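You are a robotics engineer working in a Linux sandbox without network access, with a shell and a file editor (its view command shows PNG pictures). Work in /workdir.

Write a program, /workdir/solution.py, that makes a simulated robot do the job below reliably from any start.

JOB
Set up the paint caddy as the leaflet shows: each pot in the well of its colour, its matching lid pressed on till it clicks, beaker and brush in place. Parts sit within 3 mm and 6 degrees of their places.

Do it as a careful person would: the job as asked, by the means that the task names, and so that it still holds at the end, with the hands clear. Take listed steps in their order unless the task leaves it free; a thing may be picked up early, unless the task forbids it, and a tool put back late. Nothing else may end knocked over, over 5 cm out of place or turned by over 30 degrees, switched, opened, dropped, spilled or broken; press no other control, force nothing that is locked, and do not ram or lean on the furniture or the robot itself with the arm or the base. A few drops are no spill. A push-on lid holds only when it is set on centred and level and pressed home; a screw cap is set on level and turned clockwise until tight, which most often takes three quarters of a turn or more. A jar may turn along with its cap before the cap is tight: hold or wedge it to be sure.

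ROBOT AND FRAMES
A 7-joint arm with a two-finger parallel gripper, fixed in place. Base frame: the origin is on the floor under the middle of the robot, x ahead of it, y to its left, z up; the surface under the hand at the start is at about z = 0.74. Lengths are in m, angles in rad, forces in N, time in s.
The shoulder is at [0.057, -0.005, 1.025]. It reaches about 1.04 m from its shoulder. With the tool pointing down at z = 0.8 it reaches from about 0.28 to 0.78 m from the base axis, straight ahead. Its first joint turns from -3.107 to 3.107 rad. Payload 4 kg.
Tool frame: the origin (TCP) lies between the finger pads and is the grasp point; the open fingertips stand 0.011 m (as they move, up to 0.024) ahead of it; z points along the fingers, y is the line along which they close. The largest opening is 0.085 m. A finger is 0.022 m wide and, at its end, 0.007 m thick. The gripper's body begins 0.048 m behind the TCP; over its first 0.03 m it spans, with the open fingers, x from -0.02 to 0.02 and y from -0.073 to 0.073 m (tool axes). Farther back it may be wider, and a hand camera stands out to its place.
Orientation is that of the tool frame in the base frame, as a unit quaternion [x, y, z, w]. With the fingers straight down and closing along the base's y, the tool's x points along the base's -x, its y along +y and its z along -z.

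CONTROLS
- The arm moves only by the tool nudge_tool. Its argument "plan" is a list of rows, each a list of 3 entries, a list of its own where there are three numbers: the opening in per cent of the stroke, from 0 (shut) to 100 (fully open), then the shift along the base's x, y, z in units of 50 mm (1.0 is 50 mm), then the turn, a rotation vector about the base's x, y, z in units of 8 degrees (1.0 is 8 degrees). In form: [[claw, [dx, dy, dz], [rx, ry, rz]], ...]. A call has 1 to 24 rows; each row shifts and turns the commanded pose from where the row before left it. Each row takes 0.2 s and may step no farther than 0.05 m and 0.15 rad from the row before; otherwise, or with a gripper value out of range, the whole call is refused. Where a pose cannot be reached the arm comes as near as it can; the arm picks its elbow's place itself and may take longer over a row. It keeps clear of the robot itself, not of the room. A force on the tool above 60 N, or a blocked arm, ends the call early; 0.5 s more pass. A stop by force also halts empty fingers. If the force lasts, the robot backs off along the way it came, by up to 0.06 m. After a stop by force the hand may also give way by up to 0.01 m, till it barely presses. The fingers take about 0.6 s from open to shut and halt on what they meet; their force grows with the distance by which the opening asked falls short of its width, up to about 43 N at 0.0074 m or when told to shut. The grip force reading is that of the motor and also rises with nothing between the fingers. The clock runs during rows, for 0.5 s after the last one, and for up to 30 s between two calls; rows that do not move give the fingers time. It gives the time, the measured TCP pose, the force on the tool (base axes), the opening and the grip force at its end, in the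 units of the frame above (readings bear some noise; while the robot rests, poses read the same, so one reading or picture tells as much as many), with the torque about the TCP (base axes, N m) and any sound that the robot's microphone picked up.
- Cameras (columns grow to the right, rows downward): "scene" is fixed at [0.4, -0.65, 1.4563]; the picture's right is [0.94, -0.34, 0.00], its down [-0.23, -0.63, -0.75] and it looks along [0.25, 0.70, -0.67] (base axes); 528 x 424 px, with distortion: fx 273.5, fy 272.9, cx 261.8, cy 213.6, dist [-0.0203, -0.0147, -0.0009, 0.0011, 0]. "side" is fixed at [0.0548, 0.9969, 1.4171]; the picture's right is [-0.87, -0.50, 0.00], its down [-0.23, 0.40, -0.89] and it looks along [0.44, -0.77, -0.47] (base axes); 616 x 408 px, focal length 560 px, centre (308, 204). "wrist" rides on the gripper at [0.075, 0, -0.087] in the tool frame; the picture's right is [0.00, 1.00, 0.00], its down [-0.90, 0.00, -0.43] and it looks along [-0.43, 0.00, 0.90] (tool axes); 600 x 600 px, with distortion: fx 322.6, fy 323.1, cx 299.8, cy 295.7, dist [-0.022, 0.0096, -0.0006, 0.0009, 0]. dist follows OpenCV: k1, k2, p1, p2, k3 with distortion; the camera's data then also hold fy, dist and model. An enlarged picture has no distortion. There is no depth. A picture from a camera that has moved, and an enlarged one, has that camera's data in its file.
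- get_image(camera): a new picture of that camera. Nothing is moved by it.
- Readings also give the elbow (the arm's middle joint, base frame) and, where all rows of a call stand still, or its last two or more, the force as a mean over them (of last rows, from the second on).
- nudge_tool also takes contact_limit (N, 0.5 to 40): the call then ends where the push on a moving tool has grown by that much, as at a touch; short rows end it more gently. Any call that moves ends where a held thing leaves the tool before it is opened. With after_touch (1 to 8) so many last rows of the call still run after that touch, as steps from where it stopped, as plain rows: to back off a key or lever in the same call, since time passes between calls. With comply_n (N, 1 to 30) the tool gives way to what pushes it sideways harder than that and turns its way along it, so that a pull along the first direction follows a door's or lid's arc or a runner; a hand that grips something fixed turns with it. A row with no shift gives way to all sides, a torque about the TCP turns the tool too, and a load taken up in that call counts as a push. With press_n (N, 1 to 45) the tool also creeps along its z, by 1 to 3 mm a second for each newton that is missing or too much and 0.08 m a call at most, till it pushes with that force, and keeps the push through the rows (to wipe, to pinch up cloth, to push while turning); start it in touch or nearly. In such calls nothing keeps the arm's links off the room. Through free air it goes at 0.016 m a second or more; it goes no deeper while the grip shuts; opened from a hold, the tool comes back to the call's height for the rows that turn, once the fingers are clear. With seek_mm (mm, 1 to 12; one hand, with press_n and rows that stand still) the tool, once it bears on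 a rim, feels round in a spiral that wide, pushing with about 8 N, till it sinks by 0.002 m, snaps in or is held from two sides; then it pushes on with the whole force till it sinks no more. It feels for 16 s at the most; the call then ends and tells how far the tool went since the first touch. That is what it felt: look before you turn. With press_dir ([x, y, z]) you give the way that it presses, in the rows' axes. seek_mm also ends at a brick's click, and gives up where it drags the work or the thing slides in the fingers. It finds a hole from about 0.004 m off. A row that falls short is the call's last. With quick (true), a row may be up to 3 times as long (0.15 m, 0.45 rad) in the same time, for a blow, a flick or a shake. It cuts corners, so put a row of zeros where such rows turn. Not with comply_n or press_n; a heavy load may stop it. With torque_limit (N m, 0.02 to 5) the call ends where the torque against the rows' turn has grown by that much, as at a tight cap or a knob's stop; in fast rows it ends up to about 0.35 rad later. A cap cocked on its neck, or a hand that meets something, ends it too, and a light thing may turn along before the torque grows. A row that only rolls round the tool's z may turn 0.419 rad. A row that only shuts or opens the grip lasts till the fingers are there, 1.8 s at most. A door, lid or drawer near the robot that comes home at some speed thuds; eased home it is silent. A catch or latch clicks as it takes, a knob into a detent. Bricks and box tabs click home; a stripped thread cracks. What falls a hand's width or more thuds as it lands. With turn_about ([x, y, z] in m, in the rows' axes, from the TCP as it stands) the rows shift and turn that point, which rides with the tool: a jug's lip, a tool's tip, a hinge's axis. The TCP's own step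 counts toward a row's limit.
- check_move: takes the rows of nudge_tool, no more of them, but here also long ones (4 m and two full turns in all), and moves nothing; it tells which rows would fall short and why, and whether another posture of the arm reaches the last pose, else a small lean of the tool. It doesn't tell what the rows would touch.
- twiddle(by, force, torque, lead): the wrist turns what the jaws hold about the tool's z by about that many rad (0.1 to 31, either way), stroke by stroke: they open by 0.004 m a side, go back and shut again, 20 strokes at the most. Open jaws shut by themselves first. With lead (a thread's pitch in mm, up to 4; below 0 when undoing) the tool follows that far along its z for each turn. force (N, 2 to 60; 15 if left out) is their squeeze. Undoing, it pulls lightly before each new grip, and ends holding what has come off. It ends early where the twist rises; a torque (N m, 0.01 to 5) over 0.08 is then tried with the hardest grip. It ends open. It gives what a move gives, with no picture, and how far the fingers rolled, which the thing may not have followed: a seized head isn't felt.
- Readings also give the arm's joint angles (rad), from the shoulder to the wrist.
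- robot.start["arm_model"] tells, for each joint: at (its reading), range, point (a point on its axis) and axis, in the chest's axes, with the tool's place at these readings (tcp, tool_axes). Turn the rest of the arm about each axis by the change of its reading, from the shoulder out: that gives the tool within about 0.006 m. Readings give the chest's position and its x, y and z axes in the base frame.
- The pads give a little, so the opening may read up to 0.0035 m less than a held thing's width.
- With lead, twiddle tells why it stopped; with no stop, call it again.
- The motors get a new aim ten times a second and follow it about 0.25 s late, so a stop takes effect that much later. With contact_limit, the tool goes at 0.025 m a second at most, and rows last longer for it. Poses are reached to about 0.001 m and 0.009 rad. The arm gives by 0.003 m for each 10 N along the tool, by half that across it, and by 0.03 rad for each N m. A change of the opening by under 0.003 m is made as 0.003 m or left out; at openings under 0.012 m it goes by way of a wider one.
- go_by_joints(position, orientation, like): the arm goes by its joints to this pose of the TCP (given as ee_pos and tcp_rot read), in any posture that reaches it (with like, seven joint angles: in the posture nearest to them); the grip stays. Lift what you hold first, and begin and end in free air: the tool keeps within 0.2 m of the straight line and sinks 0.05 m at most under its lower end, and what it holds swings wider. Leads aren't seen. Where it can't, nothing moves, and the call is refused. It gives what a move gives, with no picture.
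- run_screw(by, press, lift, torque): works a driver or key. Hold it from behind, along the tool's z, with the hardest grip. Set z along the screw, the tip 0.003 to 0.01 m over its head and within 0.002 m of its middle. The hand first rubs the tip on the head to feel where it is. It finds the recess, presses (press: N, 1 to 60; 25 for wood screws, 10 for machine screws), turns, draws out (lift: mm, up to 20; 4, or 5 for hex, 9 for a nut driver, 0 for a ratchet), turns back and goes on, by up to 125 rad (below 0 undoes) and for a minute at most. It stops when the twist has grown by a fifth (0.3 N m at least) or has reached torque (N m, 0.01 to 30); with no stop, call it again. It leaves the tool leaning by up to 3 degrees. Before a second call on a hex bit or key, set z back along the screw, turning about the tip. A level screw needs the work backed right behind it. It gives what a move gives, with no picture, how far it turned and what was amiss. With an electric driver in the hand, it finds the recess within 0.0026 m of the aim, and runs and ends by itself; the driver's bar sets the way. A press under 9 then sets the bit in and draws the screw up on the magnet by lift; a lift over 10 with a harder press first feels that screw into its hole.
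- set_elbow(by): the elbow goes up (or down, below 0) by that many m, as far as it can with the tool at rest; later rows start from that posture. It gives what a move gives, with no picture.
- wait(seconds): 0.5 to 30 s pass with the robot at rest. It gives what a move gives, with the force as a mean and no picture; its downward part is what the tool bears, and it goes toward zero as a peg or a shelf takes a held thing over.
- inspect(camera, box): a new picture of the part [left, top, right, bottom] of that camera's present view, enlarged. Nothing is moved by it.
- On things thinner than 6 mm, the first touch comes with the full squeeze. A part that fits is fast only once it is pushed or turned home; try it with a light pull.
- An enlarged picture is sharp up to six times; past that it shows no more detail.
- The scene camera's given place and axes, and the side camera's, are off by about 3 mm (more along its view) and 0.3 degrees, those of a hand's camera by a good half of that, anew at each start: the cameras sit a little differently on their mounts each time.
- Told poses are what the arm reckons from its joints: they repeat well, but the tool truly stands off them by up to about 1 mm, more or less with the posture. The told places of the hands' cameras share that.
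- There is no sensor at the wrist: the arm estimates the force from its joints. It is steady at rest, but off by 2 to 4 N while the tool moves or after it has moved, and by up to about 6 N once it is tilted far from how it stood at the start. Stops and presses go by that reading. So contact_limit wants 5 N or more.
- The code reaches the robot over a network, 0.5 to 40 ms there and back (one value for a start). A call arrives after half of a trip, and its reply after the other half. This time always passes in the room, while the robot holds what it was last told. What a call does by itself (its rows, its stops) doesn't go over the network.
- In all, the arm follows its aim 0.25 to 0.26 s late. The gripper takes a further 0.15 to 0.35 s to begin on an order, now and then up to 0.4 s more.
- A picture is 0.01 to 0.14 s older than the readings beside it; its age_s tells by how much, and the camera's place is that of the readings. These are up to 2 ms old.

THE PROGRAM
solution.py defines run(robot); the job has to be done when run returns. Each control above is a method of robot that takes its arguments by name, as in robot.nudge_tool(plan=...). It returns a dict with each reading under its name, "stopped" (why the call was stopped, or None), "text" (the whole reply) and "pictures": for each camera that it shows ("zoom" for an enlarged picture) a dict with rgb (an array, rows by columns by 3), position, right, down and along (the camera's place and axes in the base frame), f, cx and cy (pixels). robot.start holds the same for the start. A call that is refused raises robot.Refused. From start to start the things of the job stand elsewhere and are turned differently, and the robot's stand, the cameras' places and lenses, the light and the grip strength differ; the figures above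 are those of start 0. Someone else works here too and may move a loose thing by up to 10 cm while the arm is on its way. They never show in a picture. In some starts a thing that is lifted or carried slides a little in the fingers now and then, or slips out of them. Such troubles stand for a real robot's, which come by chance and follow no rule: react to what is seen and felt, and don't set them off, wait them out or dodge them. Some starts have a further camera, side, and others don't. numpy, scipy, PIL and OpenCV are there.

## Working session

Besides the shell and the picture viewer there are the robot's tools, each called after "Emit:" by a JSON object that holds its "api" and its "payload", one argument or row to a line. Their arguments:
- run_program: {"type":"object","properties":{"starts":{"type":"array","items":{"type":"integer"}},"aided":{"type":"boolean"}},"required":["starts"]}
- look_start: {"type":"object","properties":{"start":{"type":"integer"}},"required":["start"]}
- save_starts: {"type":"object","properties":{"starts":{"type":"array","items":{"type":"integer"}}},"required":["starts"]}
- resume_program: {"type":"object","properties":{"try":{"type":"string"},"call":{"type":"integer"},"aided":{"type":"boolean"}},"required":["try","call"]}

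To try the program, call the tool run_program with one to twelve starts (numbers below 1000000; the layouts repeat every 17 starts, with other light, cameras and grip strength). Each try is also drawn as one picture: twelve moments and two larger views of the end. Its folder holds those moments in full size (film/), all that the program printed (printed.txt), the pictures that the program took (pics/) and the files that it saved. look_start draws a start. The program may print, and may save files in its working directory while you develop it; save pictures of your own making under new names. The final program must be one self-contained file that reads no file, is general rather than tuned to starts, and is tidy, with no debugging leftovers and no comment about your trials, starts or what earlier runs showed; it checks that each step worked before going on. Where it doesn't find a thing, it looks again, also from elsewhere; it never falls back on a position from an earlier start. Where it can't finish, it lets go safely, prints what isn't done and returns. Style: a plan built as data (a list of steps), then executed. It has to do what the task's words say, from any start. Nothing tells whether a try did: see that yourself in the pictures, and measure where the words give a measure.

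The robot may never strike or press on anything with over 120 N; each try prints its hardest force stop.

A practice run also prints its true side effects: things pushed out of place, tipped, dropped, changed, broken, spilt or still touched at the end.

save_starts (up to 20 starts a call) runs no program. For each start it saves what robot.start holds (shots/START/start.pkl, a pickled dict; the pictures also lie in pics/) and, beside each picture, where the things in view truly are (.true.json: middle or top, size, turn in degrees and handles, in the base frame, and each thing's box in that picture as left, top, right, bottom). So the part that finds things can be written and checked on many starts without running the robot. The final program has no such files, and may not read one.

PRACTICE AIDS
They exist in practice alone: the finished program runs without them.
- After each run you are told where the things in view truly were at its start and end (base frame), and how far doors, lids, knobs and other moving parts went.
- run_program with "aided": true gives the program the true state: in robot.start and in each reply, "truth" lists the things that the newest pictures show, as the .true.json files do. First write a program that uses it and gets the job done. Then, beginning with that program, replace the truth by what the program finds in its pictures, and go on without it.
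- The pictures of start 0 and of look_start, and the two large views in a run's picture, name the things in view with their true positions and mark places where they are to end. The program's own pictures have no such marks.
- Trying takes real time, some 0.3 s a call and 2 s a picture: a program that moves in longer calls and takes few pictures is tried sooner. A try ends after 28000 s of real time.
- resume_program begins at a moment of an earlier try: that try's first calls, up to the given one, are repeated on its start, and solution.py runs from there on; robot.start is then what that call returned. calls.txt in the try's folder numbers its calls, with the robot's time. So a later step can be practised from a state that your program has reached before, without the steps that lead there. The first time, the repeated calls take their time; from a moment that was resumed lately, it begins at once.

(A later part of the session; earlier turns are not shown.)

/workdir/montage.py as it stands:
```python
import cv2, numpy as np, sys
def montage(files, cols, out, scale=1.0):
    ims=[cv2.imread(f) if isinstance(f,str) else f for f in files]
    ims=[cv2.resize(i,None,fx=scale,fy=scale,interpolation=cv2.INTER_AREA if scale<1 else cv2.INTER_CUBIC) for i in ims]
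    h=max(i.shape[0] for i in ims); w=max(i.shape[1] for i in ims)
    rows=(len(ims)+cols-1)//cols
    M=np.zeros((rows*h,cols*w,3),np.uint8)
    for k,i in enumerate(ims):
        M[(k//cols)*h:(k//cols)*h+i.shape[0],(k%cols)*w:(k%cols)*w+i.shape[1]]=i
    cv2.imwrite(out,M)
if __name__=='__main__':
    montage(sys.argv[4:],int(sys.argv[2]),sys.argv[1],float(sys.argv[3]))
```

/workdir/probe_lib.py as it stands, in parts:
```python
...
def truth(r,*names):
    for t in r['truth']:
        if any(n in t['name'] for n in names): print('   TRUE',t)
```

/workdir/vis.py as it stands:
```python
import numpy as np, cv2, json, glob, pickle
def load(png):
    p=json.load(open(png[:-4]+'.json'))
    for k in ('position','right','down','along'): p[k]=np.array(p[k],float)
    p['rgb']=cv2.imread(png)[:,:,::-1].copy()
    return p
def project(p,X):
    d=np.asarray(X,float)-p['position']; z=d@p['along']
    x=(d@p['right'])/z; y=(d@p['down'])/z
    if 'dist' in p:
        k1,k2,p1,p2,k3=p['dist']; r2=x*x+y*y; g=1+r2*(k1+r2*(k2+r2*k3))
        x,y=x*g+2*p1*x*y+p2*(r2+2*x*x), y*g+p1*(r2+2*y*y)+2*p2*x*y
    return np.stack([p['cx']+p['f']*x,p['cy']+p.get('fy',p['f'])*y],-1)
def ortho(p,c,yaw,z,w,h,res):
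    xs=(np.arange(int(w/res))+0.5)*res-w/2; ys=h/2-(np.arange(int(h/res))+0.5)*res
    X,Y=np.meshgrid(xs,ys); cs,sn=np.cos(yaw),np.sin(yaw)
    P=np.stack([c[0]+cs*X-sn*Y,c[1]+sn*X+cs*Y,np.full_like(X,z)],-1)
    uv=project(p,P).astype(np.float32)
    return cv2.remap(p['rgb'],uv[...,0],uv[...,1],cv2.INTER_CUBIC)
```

```bash
cd /workdir; mkdir -p parts; cat > parts/a_model.py <<'E'
"""Set up the paint caddy as its leaflet shows.

The hand camera surveys the table. Each part is then picked, measured in the
fingers against the caddy, put in its place and checked. The plan is a list of
steps in the leaflet's order. Lengths are in m, angles in rad, forces in N.
"""
from dataclasses import dataclass, field, replace

import cv2
import numpy as np
from scipy.optimize import least_squares, linear_sum_assignment
from scipy.spatial.transform import Rotation

# --------------------------------------------------------------------------
# The parts
# --------------------------------------------------------------------------

X, Y, UP = np.eye(3)
TABLE = 0.740

CADDY_HALF = np.array([0.135, 0.085])
CADDY_TOP = TABLE + 0.032
RING_RADIUS, WELL_RADIUS, WELL_DEPTH = 0.0285, 0.0198, 0.018
RECESS, RECESS_RADIUS, RECESS_DEPTH = (0.095, 0.017), 0.0258, 0.018
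WELLS = [(x, y) for y in (0.050, -0.016) for x in (-0.099, -0.035, 0.029)]
CRADLES = [(-0.030, -0.072), (0.030, -0.072)]
CRADLE_TOP, BRUSH_REST = TABLE + 0.048, TABLE + 0.045
LID_SEAT = CADDY_TOP - WELL_DEPTH + 0.0442
SHEET_WIDTH, SHEET_HEIGHT, SHEET_LEAN, STAND_DEPTH = 0.42, 0.265, 0.134, 0.193
PAINTS = ("turmeric", "paprika", "cinnamon", "spinach", "beetroot", "charcoal")


@dataclass(frozen=True)
class Shape:
    """A round part, in coordinates along its axis from its middle.

    circles: (radius, place on the axis, side from which it shows, whitening
    outward as +1, -1 or 0 for any edge). wall: the span of the outer cylinder.
    """
    radius: float
    length: float
    circles: tuple
    wall: tuple


SHAPES = {
    "pot": Shape(0.019, 0.046, (
        (0.0141, 0.0230, "near", 1), (0.0141, 0.0185, "far", 1),
        (0.0164, 0.0140, "near", -1), (0.0162, 0.0220, "far", -1),
        (0.0190, -0.0210, "near", 0)), (-0.020, 0.011)),
    "lid": Shape(0.0197, 0.0135, (
        (0.0197, 0.0053, "all", 0), (0.0197, -0.0065, "near", 0)), (-0.006, 0.005)),
    "beaker": Shape(0.025, 0.062, (
        (0.0250, 0.0310, "far", 0), (0.0230, 0.0310, "near", 0),
        (0.0250, -0.0300, "near", 0)), (-0.029, 0.030)),
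    "brush": Shape(0.007, 0.150, (
        (0.0070, 0.0350, "near", 0), (0.0060, -0.0740, "near", 0)), (-0.070, 0.035)),
}


@dataclass
class Thing:
    """A loose part: its middle, and its axis toward mouth, top or bristles."""
    kind: str
    centre: np.ndarray
    axis: np.ndarray = field(default_factory=UP.copy)
    paint: str = ""
    score: float = 0.0
    colour: np.ndarray = None

    @property
    def shape(self):
        return SHAPES[self.kind]

    @property
    def name(self):
        return f"{self.paint} {self.kind}".strip()

    @property
    def half_height(self):
        rise = min(abs(self.axis[2]), 1.0)
        return rise * self.shape.length / 2 + np.sqrt(1 - rise**2) * self.shape.radius

    def moved(self, rotation, shift):
        return replace(self, centre=rotation @ self.centre + shift, axis=rotation @ self.axis)

    def hull(self):
        """Points on the two end circles of the enclosing cylinder."""
        ends = np.array([-0.5, 0.5])[:, None, None] * self.shape.length * self.axis
        return (self.centre + ends + self.shape.radius * spokes(self.axis, 12)).reshape(-1, 3)

    def distance(self, points):
        along = (points - self.centre) @ self.axis
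        across = norm(points - self.centre - along[..., None] * self.axis)
        return gap(np.abs(along) - self.shape.length / 2, across - self.shape.radius)


@dataclass
class Frame:
    """The place and heading of the caddy or the leaflet; lift is a height error."""
    x: float
    y: float
    yaw: float
    lift: float = 0.0
    score: float = 0.0

    def world(self, points):
        return np.asarray(points, float) @ turn(UP * self.yaw).T + [self.x, self.y, self.lift]

    def local(self, points):
        return (np.asarray(points, float) - [self.x, self.y, self.lift]) @ turn(UP * self.yaw)


def norm(vectors):
    return np.linalg.norm(vectors, axis=-1)


def unit(vectors):
    return vectors / np.maximum(norm(vectors), 1e-12)[..., None]


def wrap(angle):
    return (angle + np.pi) % (2 * np.pi) - np.pi


def turn(rotation_vector):
    return Rotation.from_rotvec(rotation_vector).as_matrix()


def level(angle):
    """The horizontal unit vector of a heading."""
    return np.stack([np.cos(angle), np.sin(angle), np.zeros_like(angle)], -1)


def heading(vector):
    return np.arctan2(vector[..., 1], vector[..., 0])


def angle_between(a, b):
    return np.arccos(np.clip(np.sum(a * b, -1), -1, 1))


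def spokes(axis, count):
    """Unit vectors all round an axis."""
    first = unit(np.cross(axis, X if abs(axis[0]) < 0.8 else Y))
    angles = np.linspace(0, 2 * np.pi, count, endpoint=False)[:, None]
    return np.cos(angles) * first + np.sin(angles) * np.cross(axis, first)


def gap(*excess):
    """Signed distance to a solid from the excesses over its bounding faces."""
    excess = np.stack(excess, -1)
    return norm(np.maximum(excess, 0)) + np.minimum(excess.max(-1), 0)


def corners(xs, ys, zs):
    return np.array([[x, y, z] for x in xs for y in ys for z in zs], float)


# --------------------------------------------------------------------------
# The hand's shape, in the tool frame
# --------------------------------------------------------------------------

STROKE = 0.085
CAMERA = np.array([0.075, 0.0, -0.087])
PAD_HALF = 0.011


def fingertip(opening):
    """How far the fingertips stand ahead of the TCP at an opening."""
    swing = -0.103 + opening / 2 / 0.057
    return 0.0243 - 0.057 * (1 - np.sqrt(1 - swing**2))


def finger_blocks(opening):
    """Convex blocks, each given by eight corners, that enclose fingers and palm."""
    tip, half = fingertip(opening), opening / 2
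    sections = [(PAD_HALF, half, half + 0.007, tip),
                (PAD_HALF, half, half + 0.011, tip - 0.030),
                (0.018, half + 0.001, half + 0.024, tip - 0.041),
                (0.020, 0.006, half / 2 + 0.050, -0.062)]
    blocks = [corners((-0.030, 0.030), (-0.040, 0.040), (-0.048, -0.085))]
    for side in (-1, 1):
        quads = [corners((-w, w), (side * a, side * b), (z,)) for w, a, b, z in sections]
        blocks += [np.vstack(pair) for pair in zip(quads, quads[1:])]
    return blocks
E
cat > parts/b_vision.py <<'E'


# --------------------------------------------------------------------------
# Pictures and edge fitting
# --------------------------------------------------------------------------

def camera_pose(picture):
    """The told place of a picture's camera and its axes as columns."""
    u, _, vt = np.linalg.svd(np.column_stack([picture[k] for k in ("right", "down", "along")]))
    return np.array(picture["position"], float), u @ vt


class View:
    """One picture, with its camera and a mask of what is hidden in it."""

    def __init__(self, picture):
        self.picture = picture
        self.eye, self.axes = camera_pose(picture)
        self.image = cv2.GaussianBlur(picture["rgb"].astype(np.float32), (0, 0), 0.8)
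        self.clear = np.ones(self.image.shape[:2], np.float32)
        self.tool = None

    def project(self, points):
        picture = self.picture
        local = (np.asarray(points, float) - self.eye) @ self.axes
        depth = np.maximum(local[..., 2], 1e-3)
        x, y = np.clip(local[..., 0] / depth, -2, 2), np.clip(local[..., 1] / depth, -2, 2)
        k1, k2, p1, p2, k3 = picture.get("dist", np.zeros(5))
        r2 = x * x + y * y
        gain = 1 + r2 * (k1 + r2 * (k2 + r2 * k3))
        x, y = (x * gain + 2 * p1 * x * y + p2 * (r2 + 2 * x * x),
                y * gain + 2 * p2 * x * y + p1 * (r2 + 2 * y * y))
        return np.stack([picture["cx"] + picture["f"] * x,
                         picture["cy"] + picture.get("fy", picture["f"]) * y], -1)

    def pixels_per_metre(self, point):
        return self.picture["f"] / max((point - self.eye) @ self.axes[:, 2], 0.02)

    def sample(self, pixels, layer=None):
        """Colours at an array of pixels, rows by columns by two."""
        layer = self.image if layer is None else layer
        return cv2.remap(layer, pixels.astype(np.float32), None, cv2.INTER_LINEAR)

    def shows(self, pixels):
        return self.sample(pixels, self.clear) > 0.99

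    def colours(self, points):
        """The colours of those points that aren't hidden."""
        pixels = self.project(points).reshape(1, -1, 2)
        return self.sample(pixels)[self.shows(pixels)]

    def without(self, blocks, margin=0.001):
        """A copy in which the given convex solids count as hidden."""
        view = copy(self)
        view.clear = self.clear.copy()
        for block in blocks:
            if np.min((block - self.eye) @ self.axes[:, 2]) > 0.005:
                hull = cv2.convexHull(np.round(self.project(block)).astype(np.int32))
                edge = int(2 * margin * self.pixels_per_metre(block.mean(0))) + 1
                cv2.fillConvexPoly(view.clear, hull, 0)
                cv2.polylines(view.clear, [hull], True, 0, edge)
        return view


@dataclass
class Outline:
    """Points on the edges of a model, with the edges' tangents and whitening."""
    points: np.ndarray
    tangents: np.ndarray
    outward: np.ndarray
    whitening: np.ndarray

    @staticmethod
    def of(pieces):
        columns = [[np.broadcast_to(item, piece[0].shape) for item in piece] for piece in pieces]
        points, tangents, outward, whitening = (np.vstack(c) for c in zip(*columns))
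        return Outline(points, tangents, outward, whitening[:, 0])


def thing_outline(thing, eye):
    shape, axis = thing.shape, thing.axis
    radial = spokes(axis, 56 if shape.radius > 0.01 else 32)
    pieces = []
    for radius, place, side, whitening in shape.circles:
        points = thing.centre + place * axis + radius * radial
        near = np.sum(radial * (eye - points), -1) > 0
        end_shows = (eye - points[0]) @ axis * place > 0
        keep = {"near": near, "far": ~near & end_shows, "all": near | end_shows}[side]
        pieces.append((points[keep], np.cross(axis, radial[keep]), radial[keep], whitening))
    toward = eye - thing.centre - (eye - thing.centre) @ axis * axis
    if norm(toward) > 1.3 * shape.radius:
        share = shape.radius / norm(toward)
        places = np.arange(*shape.wall, 0.003)[:, None]
        for side in (-1, 1):
            out = share * unit(toward) + side * np.sqrt(1 - share**2) * np.cross(axis, unit(toward))
            pieces.append((thing.centre + places * axis + shape.radius * out, axis, out, 0))
    return Outline.of(pieces)


def caddy_outline(caddy):
    radial = spokes(UP, 48)
    circles = [(well, RING_RADIUS, 1) for well in WELLS] + [(RECESS, RECESS_RADIUS, 1)]
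    pieces = [(caddy.world([*place, CADDY_TOP]) + radius * radial, np.cross(UP, radial), radial, 0)
              for place, radius, _ in circles]
    for out, along in ((X, Y), (-X, Y), (Y, X), (-Y, X)):
        half_out, half_along = np.abs(out[:2]) @ CADDY_HALF, along[:2] @ CADDY_HALF
        places = np.arange(0.004 - half_along, half_along, 0.008)[:, None]
        rotation = turn(UP * caddy.yaw)
        pieces.append((caddy.world(out * half_out + places * along + UP * CADDY_TOP),
                       rotation @ along, rotation @ out, 0))
    return Outline.of(pieces)


def find_edges(view, outline, reach):
    """Search across each outline point, reach pixels both ways, for an edge.

    Returns the points that show, their pixels' normals, the edge pixels and a
    weight from 0 to 1 for how clear each edge is.
    """
    pixels = view.project(outline.points)
    tangents = unit(view.project(outline.points + 1e-4 * outline.tangents) - pixels)
    normals = tangents[:, ::-1] * [1, -1]
    outward = np.sum(normals * (view.project(outline.points + 1e-4 * outline.outward) - pixels), -1)
    normals *= np.where(outward < 0, -1, 1)[:, None]
    steps = np.arange(-reach - 1, reach + 1.01, 0.5)
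    track = pixels[:, None] + steps[:, None] * normals[:, None]
    shown = view.shows(track)
    profile = sum(view.sample(track + shift * tangents[:, None]) for shift in (-1.5, 0, 1.5)) / 3
    slope = profile[:, 2:] - profile[:, :-2]
    strength = norm(slope) / (0.5 + profile.mean((1, 2))[:, None] / 250)
    wrong_way = outline.whitening[:, None] * slope[..., 2] < 0
    strength[wrong_way | ~shown[:, 2:] | ~shown[:, :-2]] = 0
    before, here, after = strength[:, :-2], strength[:, 1:-1], strength[:, 2:]
    peaks = np.where((here >= before) & (here >= after) & (before * after > 0), here, 0)
    best = np.argmax(np.sqrt(peaks) * np.exp(-0.5 * (steps[2:-2] / reach)**2), 1)
    rows = np.arange(len(best))
    a, b, c = before[rows, best], here[rows, best], after[rows, best]
    offsets = steps[2:-2][best] + np.clip(0.25 * (c - a) / np.maximum(2 * b - a - c, 1e-6), -0.5, 0.5)
    weights = peaks[rows, best]**2 / (peaks[rows, best]**2 + 16)
    keep = shown[:, len(steps) // 2]
    return (outline.points[keep], normals[keep],
            (pixels + offsets[:, None] * normals)[keep], weights[keep])


def fit_motion(views, outline_in, pivot, freedoms, reaches):
    """Move a model rigidly until its outline lies on the pictures' edges.

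    outline_in(view, rotation, shift) gives the moved model's outline. Each
    freedom is (shift, turn about pivot), scaled to its likely size. Returns the
    motion, the share of shown points that lie on an edge, and their number.
    """
    freedoms = np.array([np.concatenate(f) for f in freedoms], float)
    amounts = np.zeros(len(freedoms))

    def motion():
        shift, spin = np.split(amounts @ freedoms, 2)
        rotation = turn(spin)
        return rotation, pivot + shift - rotation @ pivot

    for reach in reaches:
        rotation, shift = motion()
        slopes, misses, weights = [], [], []
        for view in views:
            pixel_reach = max(1.5, round(2 * reach * view.pixels_per_metre(pivot)) / 2)
            points, normals, found, weight = find_edges(view, outline_in(view, rotation, shift), pixel_reach)
            pixels = view.project(points)
            arms = points - (rotation @ pivot + shift)
            moves = [1e-3 * (f[:3] + np.cross(f[3:], arms)) for f in freedoms]
            slopes.append(np.stack([1e3 * np.sum((view.project(points + m) - pixels) * normals, -1)
                                    for m in moves], -1))
            misses.append(np.sum((found - pixels) * normals, -1))
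            weights.append(weight)
        slopes, misses, weights = np.vstack(slopes), np.concatenate(misses), np.concatenate(weights)
        if len(misses) < 12:
            return rotation, shift, 0.0, 0
        step = np.zeros(len(freedoms))
        for spread in (pixel_reach, pixel_reach / 2, pixel_reach / 4, 0, 0):
            trust = weights / (1 + ((misses - slopes @ step) / max(spread, 0.7))**2)**2
            weighted = slopes.T * trust
            step = np.linalg.solve(weighted @ slopes + np.eye(len(step)), weighted @ misses - amounts)
        amounts += step
    on_edge = weights * (np.abs(misses - slopes @ step) < 1.0)
    return (*motion(), on_edge.mean(), len(on_edge))


def sliding(*directions, size=0.01):
    return [(size * d, np.zeros(3)) for d in directions]


def turning(*axes, size=0.1):
    return [(np.zeros(3), size * a) for a in axes]


def fit_thing(views, thing, freedoms, reaches=(0.003, 0.002, 0.001, 0.0007)):
    def outline_in(view, rotation, shift):
        return thing_outline(thing.moved(rotation, shift), view.eye)

    rotation, shift, score, _ = fit_motion(views, outline_in, thing.centre, freedoms, reaches)
    return replace(thing.moved(rotation, shift), score=score)


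def fit_caddy(views, caddy, free_height=True, reaches=(0.004, 0.002, 0.001, 0.0007)):
    def moved(rotation, shift):
        x, y, z = rotation @ [caddy.x, caddy.y, caddy.lift] + shift
        return Frame(x, y, caddy.yaw + heading(rotation[:, 0]), z)

    freedoms = sliding(X, Y) + turning(UP) + sliding(UP, size=0.001 if free_height else 1e-6)
    rotation, shift, score, count = fit_motion(
        views, lambda _, *motion: caddy_outline(moved(*motion)),
        caddy.world(UP * CADDY_TOP), freedoms, reaches)
    return replace(moved(rotation, shift), score=score * min(1, count / 80))


# --------------------------------------------------------------------------
# Finding things in plan views
# --------------------------------------------------------------------------

class Plan:
    """A grid over part of the table, onto which pictures are laid flat."""

    CELL = 0.0015

    def __init__(self, low, high):
        self.low = np.array(low[:2], float)
        axes = [np.arange(a, b, self.CELL) for a, b in zip(low[:2], high[:2])]
        self.grid = np.stack(np.meshgrid(*axes), -1)

    @staticmethod
    def around(point, half):
        return Plan(point[:2] - half, point[:2] + half)

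    def fuse(self, views, height, respond):
        """Average respond(image, shown) -> (answers, weight) over the views."""
        points = np.dstack([self.grid, np.full(self.grid.shape[:2], height)])
        total, weights = None, np.zeros(self.grid.shape[:2], np.float32)
        for view in views:
            rows, columns = np.nonzero(view.shows(view.project(points[::8, ::8])))
            if len(rows) == 0:
                continue
            part = np.s_[8 * rows.min():8 * rows.max() + 8, 8 * columns.min():8 * columns.max() + 8]
            pixels = view.project(points[part])
            shown = cv2.erode(view.shows(pixels).astype(np.float32), np.ones((5, 5)))
            answers, weight = respond(view.sample(pixels), shown)
            if total is None:
                total = np.zeros((len(answers), *weights.shape), np.float32)
            total[(slice(None), *part)] += answers
            weights[part] += weight
        return None if total is None else total / np.maximum(weights, 0.8)

    def peaks(self, answer, least, spacing, count):
        size = int(spacing / self.CELL) * 2 + 1
        rows, columns = np.nonzero((answer >= cv2.dilate(answer, np.ones((size, size)))) & (answer > least))
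        order = np.argsort(-answer[rows, columns])[:count]
        return [(rows[k], columns[k]) for k in order]

    def lookup(self, answer, points):
        cells = (points[..., :2] - self.low) / self.CELL
        flat = cv2.remap(answer, cells.reshape(len(cells), -1, 2).astype(np.float32), None, cv2.INTER_LINEAR)
        return flat.reshape(points.shape[:-1])


def edge_field(image, shown):
    """Edge direction as a doubled angle, with a strength that saturates at 1."""
    dx = cv2.Sobel(image, cv2.CV_32F, 1, 0, scale=0.125)
    dy = cv2.Sobel(image, cv2.CV_32F, 0, 1, scale=0.125)
    xx, yy, xy = (dx * dx).sum(-1), (dy * dy).sum(-1), (dx * dy).sum(-1)
    gain = shown / (xx + yy + (3 + image.mean(-1) / 30)**2)
    return (xx - yy) * gain, 2 * xy * gain


def ring_kernel(radius):
    """A thin ring of unit sum, and the angle of each of its cells."""
    size = int(radius / Plan.CELL) + 2
    y, x = np.mgrid[-size:size + 1, -size:size + 1]
    ring = np.maximum(0, 1 - np.abs(np.hypot(x, y) - radius / Plan.CELL))
    return (ring / ring.sum()).astype(np.float32), np.arctan2(y, x).astype(np.float32)


def round_edges(*radii):
    """A response to circular edges of the given radii."""
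    def respond(image, shown):
        cosine, sine = edge_field(image, shown)
        answers = []
        for radius in radii:
            ring, angle = ring_kernel(radius)
            answers.append(cv2.filter2D(cosine, -1, ring * np.cos(2 * angle))
                           + cv2.filter2D(sine, -1, ring * np.sin(2 * angle)))
        return np.array(answers), cv2.filter2D(shown, -1, ring)
    return respond


def white_rims(image, shown):
    """A response to the white neck of an open pot."""
    blue = image[..., 2]
    ridge = blue - cv2.morphologyEx(blue, cv2.MORPH_OPEN, cv2.getStructuringElement(cv2.MORPH_ELLIPSE, (9, 9)))
    ridge = shown * ridge**2 / (ridge**2 + 30**2)
    ring = ring_kernel(0.0152)[0]
    answer = cv2.filter2D(ridge, -1, ring) - cv2.filter2D(ridge, -1, ring_kernel(0.006)[0]) / 2
    return answer[None], cv2.filter2D(shown, -1, ring)


def find_caddy(views, plan):
    """The likeliest place of the caddy's pattern of rings and holes, or None."""
    answers = plan.fuse(views, CADDY_TOP, round_edges(WELL_RADIUS, RECESS_RADIUS, RING_RADIUS))
    if answers is None:
        return None
    wells = cv2.dilate((answers[0] + answers[2]) / 2, np.ones((3, 3)))
    recess = cv2.dilate(answers[1], np.ones((3, 3)))
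    yaws = np.radians(np.arange(0, 360, 1.5))
    pattern = np.array([[*place, 0] for place in WELLS + [RECESS]])
    pattern = np.einsum("yij,pj->ypi", turn(yaws[:, None] * UP), pattern)[..., :2]
    guesses = []
    for cell in plan.peaks(wells, 0.15, 0.02, 10):
        for anchor in range(len(WELLS)):
            origins = plan.grid[cell] - pattern[:, anchor]
            places = origins[:, None] + pattern
            merit = plan.lookup(wells, places[:, :-1]).sum(1) + plan.lookup(recess, places[:, -1:])[:, 0]
            k = merit.argmax()
            guesses.append(Frame(*origins[k], wrap(yaws[k]), score=merit[k]))
    distinct = []
    for guess in sorted(guesses, key=lambda g: -g.score):
        if all(np.hypot(guess.x - g.x, guess.y - g.y) > 0.01 or abs(wrap(guess.yaw - g.yaw)) > 0.1
               for g in distinct):
            distinct.append(guess)
    fits = [fit_caddy(views, guess, False, (0.005, 0.003, 0.002, 0.001)) for guess in distinct[:4]]
    return max(fits, key=lambda f: f.score, default=None)
E
sed -i 's/^from dataclasses import dataclass, field, replace/from copy import copy\nfrom dataclasses import dataclass, field, replace/' parts/a_model.py
cat > dev.py <<'E'
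import glob, json, os, time, sys
src=''.join(open(f).read() for f in sorted(glob.glob('/workdir/parts/*.py')))
open('/workdir/sol_dev.py','w').write(src)
from sol_dev import *
from vis import load
from montage import montage
np.set_printoptions(precision=4,suppress=True,linewidth=170)
_al=np.array([-0.43,0,0.9028]); MOUNT=np.column_stack([Y,np.cross(_al,Y),_al])
def wview(f,opening=0.085):
    v=View(load(f)); R=v.axes@MOUNT.T; p=v.eye-R@CAMERA; v.tool=(p,R)
    return v.without([b@R.T+p for b in finger_blocks(opening)],0.0015)
def show(v,outs=(),k=1):
    im=v.picture['rgb'][:,:,::-1].astype(np.float32); im[v.clear<0.5]=im[v.clear<0.5]*0.7+(60,0,0); im=im.clip(0,255).astype(np.uint8)
    im=cv2.resize(im,None,fx=k,fy=k,interpolation=cv2.INTER_CUBIC)
    for o in outs:
        for u,w in (v.project(o.points)+0.5)*k-0.5: cv2.circle(im,(int(u*16),int(w*16)),10,(255,255,0),-1,cv2.LINE_AA,4)
    return im
def survey_set(run):
    fs=sorted(glob.glob(run+'/pics/*_wrist.png'))[1:]
    return [wview(f) for f in fs],json.load(open(run+'/truth.json'))
E
cat > t1.py <<'E'
from dev import *
for s in range(12):
    V,T=survey_set(f'runs/007_start{s}')
    t0=time.time(); plan=Plan((-0.1,-0.9),(0.95,0.9))
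    c=find_caddy(V[:6],plan); t=T['paint caddy']
    print(s,round(time.time()-t0,1),np.round([1000*(c.x-t['centre'][0]),1000*(c.y-t['centre'][1]),np.degrees(wrap(c.yaw-np.radians(t['yaw']))),c.score],2),end=' | ')
    for v in V[6:]:
        d=fit_caddy([v],c); print(np.round([1000*(d.x-t['centre'][0]),1000*(d.y-t['centre'][1]),1000*d.lift,d.score],1),end='')
    print()
ims=[show(V[7],[caddy_outline(d)])]
ims+=[show(wview('runs/005_start13/pics/027_wrist.png',0.038)),show(wview('runs/005_start13/pics/016_wrist.png',0.06))]
montage(ims,3,'v/a.png')
E
python3 t1.py
```

```text
0 1.4 [-1.71  2.73  0.72  0.88] | [-1.8  1.6 -1.7  1. ][-0.7  2.3 -1.7  1. ][-1.8  1.5 -2.   1. ][-1.4  0.4 -1.7  1. ]
1 1.2 [ 1.24  1.8  -0.42  0.83] | [1.4 1.1 2.8 1. ][0.4 0.7 3.1 1. ][1.5 1.  2.9 1. ][1.7 2.2 2.9 1. ]
2 1.5 [ 2.36 -1.05 -0.03  0.97] | [ 1.  -0.8  1.4  1. ][-2.3 -0.5  1.5  1. ][ 1.3 -0.9  1.4  1. ][2.2 2.2 1.5 1. ]
3 1.5 [ 2.56 -0.69 -0.57  0.89] | [ 3.7 -0.4  1.   1. ][ 2.3 -3.5  0.8  1. ][ 3.6 -0.4  1.   1. ][1.  1.6 1.3 1. ]
4 1.6 [ 1.88  1.8  -0.12  0.96] | [1.3 1.7 0.9 1. ][4.1 1.4 0.7 1. ][0.9 1.7 0.9 1. ][ 0.1 -1.4  0.9  1. ]
5 1.6 [-0.88  0.96  0.03  0.57] | [-2.7 -0.5 -4.7  1. ][-1.9  0.5 -4.8  1. ][-2.5 -0.7 -4.6  1. ][-1.9 -1.3 -4.9  1. ]
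6 1.6 [ 1.   -2.93 -0.03  0.85] | [ 0.8 -2.2 -1.6  1. ][ 0.5 -1.4 -1.5  1. ][ 0.7 -2.4 -1.7  1. ][ 1.6 -1.7 -1.8  1. ]
7 1.6 [1.1  3.23 0.09 0.54] | [2.2 2.9 4.  1. ][ 2.9 -0.5  4.1  1. ][2.2 3.2 4.1 1. ][-1.   3.2  3.9  1. ]
8 1.6 [ 1.82  0.59 -0.5   0.53] | [3.  0.2 5.  1. ][ 3.  -2.6  5.1  1. ][3.  0.3 5.  1. ][0.2 0.8 4.7 1. ]
9 1.7 [0.9  0.56 0.01 0.94] | [ 1.2  0.3 -1.5  1. ][ 1.6 -0.8 -1.5  1. ][ 1.2  0.4 -1.6  1. ][ 0.2 -0.1 -1.6  1. ]
10 1.6 [-1.37  1.97  0.03  0.94] | [-0.5  1.4 -0.7  1. ][-0.3  1.4 -0.6  1. ][-0.5  1.5 -0.7  1. ][-0.7  1.4 -0.8  1. ]
11 1.5 [ 1.02 -1.03  0.32  0.9 ] | [ 0.9 -1.5  1.2  1. ][ 0.1 -2.2  1.1  1. ][ 1.1 -1.3  1.3  1. ][ 0.7 -0.1  1.2  1. ]
```

View /workdir/v/a.png

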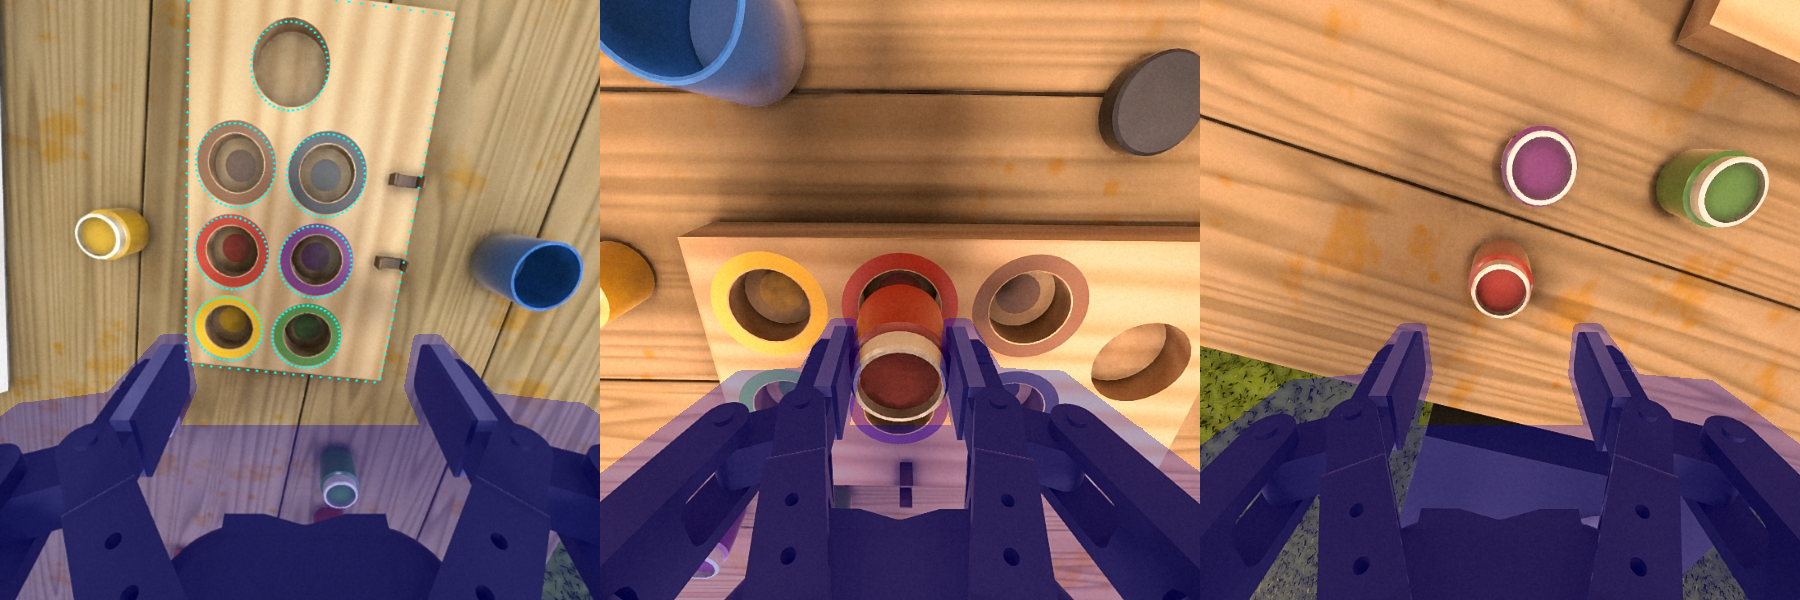

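```bash
cd /workdir; ls; cat parts/a_model.py
```

```text
dev.py
montage.py
parts
pics
probe_lib.py
runs
shots
sol_dev.py
solution.py
start0
t1.py
v
vis.py
"""Set up the paint caddy as its leaflet shows.

The hand camera surveys the table. Each part is then picked, measured in the
fingers against the caddy, put in its place and checked. The plan is a list of
steps in the leaflet's order. Lengths are in m, angles in rad, forces in N.
"""
from copy import copy
from dataclasses import dataclass, field, replace

import cv2
import numpy as np
from scipy.optimize import least_squares, linear_sum_assignment
from scipy.spatial.transform import Rotation

# --------------------------------------------------------------------------
# The parts
# --------------------------------------------------------------------------

X, Y, UP = np.eye(3)
TABLE = 0.740

CADDY_HALF = np.array([0.135, 0.085])
CADDY_TOP = TABLE + 0.032
RING_RADIUS, WELL_RADIUS, WELL_DEPTH = 0.0285, 0.0198, 0.018
RECESS, RECESS_RADIUS, RECESS_DEPTH = (0.095, 0.017), 0.0258, 0.018
WELLS = [(x, y) for y in (0.050, -0.016) for x in (-0.099, -0.035, 0.029)]
CRADLES = [(-0.030, -0.072), (0.030, -0.072)]
CRADLE_TOP, BRUSH_REST = TABLE + 0.048, TABLE + 0.045
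LID_SEAT = CADDY_TOP - WELL_DEPTH + 0.0442
SHEET_WIDTH, SHEET_HEIGHT, SHEET_LEAN, STAND_DEPTH = 0.42, 0.265, 0.134, 0.193
PAINTS = ("turmeric", "paprika", "cinnamon", "spinach", "beetroot", "charcoal")


@dataclass(frozen=True)
class Shape:
    """A round part, in coordinates along its axis from its middle.

    circles: (radius, place on the axis, side from which it shows, whitening
    outward as +1, -1 or 0 for any edge). wall: the span of the outer cylinder.
    """
    radius: float
    length: float
    circles: tuple
    wall: tuple


SHAPES = {
    "pot": Shape(0.019, 0.046, (
        (0.0141, 0.0230, "near", 1), (0.0141, 0.0185, "far", 1),
        (0.0164, 0.0140, "near", -1), (0.0162, 0.0220, "far", -1),
        (0.0190, -0.0210, "near", 0)), (-0.020, 0.011)),
    "lid": Shape(0.0197, 0.0135, (
        (0.0197, 0.0053, "all", 0), (0.0197, -0.0065, "near", 0)), (-0.006, 0.005)),
    "beaker": Shape(0.025, 0.062, (
        (0.0250, 0.0310, "far", 0), (0.0230, 0.0310, "near", 0),
        (0.0250, -0.0300, "near", 0)), (-0.029, 0.030)),
    "brush": Shape(0.007, 0.150, (
        (0.0070, 0.0350, "near", 0), (0.0060, -0.0740, "near", 0)), (-0.070, 0.035)),
}


@dataclass
class Thing:
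    """A loose part: its middle, and its axis toward mouth, top or bristles."""
    kind: str
    centre: np.ndarray
    axis: np.ndarray = field(default_factory=UP.copy)
    paint: str = ""
    score: float = 0.0
    colour: np.ndarray = None

    @property
    def shape(self):
        return SHAPES[self.kind]

    @property
    def name(self):
        return f"{self.paint} {self.kind}".strip()

    @property
    def half_height(self):
        rise = min(abs(self.axis[2]), 1.0)
        return rise * self.shape.length / 2 + np.sqrt(1 - rise**2) * self.shape.radius

    def moved(self, rotation, shift):
        return replace(self, centre=rotation @ self.centre + shift, axis=rotation @ self.axis)

    def hull(self):
        """Points on the two end circles of the enclosing cylinder."""
        ends = np.array([-0.5, 0.5])[:, None, None] * self.shape.length * self.axis
        return (self.centre + ends + self.shape.radius * spokes(self.axis, 12)).reshape(-1, 3)

    def distance(self, points):
        along = (points - self.centre) @ self.axis
        across = norm(points - self.centre - along[..., None] * self.axis)
        return gap(np.abs(along) - self.shape.length / 2, across - self.shape.radius)


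@dataclass
class Frame:
    """The place and heading of the caddy or the leaflet; lift is a height error."""
    x: float
    y: float
    yaw: float
    lift: float = 0.0
    score: float = 0.0

    def world(self, points):
        return np.asarray(points, float) @ turn(UP * self.yaw).T + [self.x, self.y, self.lift]

    def local(self, points):
        return (np.asarray(points, float) - [self.x, self.y, self.lift]) @ turn(UP * self.yaw)


def norm(vectors):
    return np.linalg.norm(vectors, axis=-1)


def unit(vectors):
    return vectors / np.maximum(norm(vectors), 1e-12)[..., None]


def wrap(angle):
    return (angle + np.pi) % (2 * np.pi) - np.pi


def turn(rotation_vector):
    return Rotation.from_rotvec(rotation_vector).as_matrix()


def level(angle):
    """The horizontal unit vector of a heading."""
    return np.stack([np.cos(angle), np.sin(angle), np.zeros_like(angle)], -1)


def heading(vector):
    return np.arctan2(vector[..., 1], vector[..., 0])


def angle_between(a, b):
    return np.arccos(np.clip(np.sum(a * b, -1), -1, 1))


def spokes(axis, count):
    """Unit vectors all round an axis."""
    first = unit(np.cross(axis, X if abs(axis[0]) < 0.8 else Y))
    angles = np.linspace(0, 2 * np.pi, count, endpoint=False)[:, None]
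    return np.cos(angles) * first + np.sin(angles) * np.cross(axis, first)


def gap(*excess):
    """Signed distance to a solid from the excesses over its bounding faces."""
    excess = np.stack(excess, -1)
    return norm(np.maximum(excess, 0)) + np.minimum(excess.max(-1), 0)


def corners(xs, ys, zs):
    return np.array([[x, y, z] for x in xs for y in ys for z in zs], float)


# --------------------------------------------------------------------------
# The hand's shape, in the tool frame
# --------------------------------------------------------------------------

STROKE = 0.085
CAMERA = np.array([0.075, 0.0, -0.087])
PAD_HALF = 0.011


def fingertip(opening):
    """How far the fingertips stand ahead of the TCP at an opening."""
    swing = -0.103 + opening / 2 / 0.057
    return 0.0243 - 0.057 * (1 - np.sqrt(1 - swing**2))


def finger_blocks(opening):
    """Convex blocks, each given by eight corners, that enclose fingers and palm."""
    tip, half = fingertip(opening), opening / 2
    sections = [(PAD_HALF, half, half + 0.007, tip),
                (PAD_HALF, half, half + 0.011, tip - 0.030),
                (0.018, half + 0.001, half + 0.024, tip - 0.041),
                (0.020, 0.006, half / 2 + 0.050, -0.062)]
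    blocks = [corners((-0.030, 0.030), (-0.040, 0.040), (-0.048, -0.085))]
    for side in (-1, 1):
        quads = [corners((-w, w), (side * a, side * b), (z,)) for w, a, b, z in sections]
        blocks += [np.vstack(pair) for pair in zip(quads, quads[1:])]
    return blocks
```

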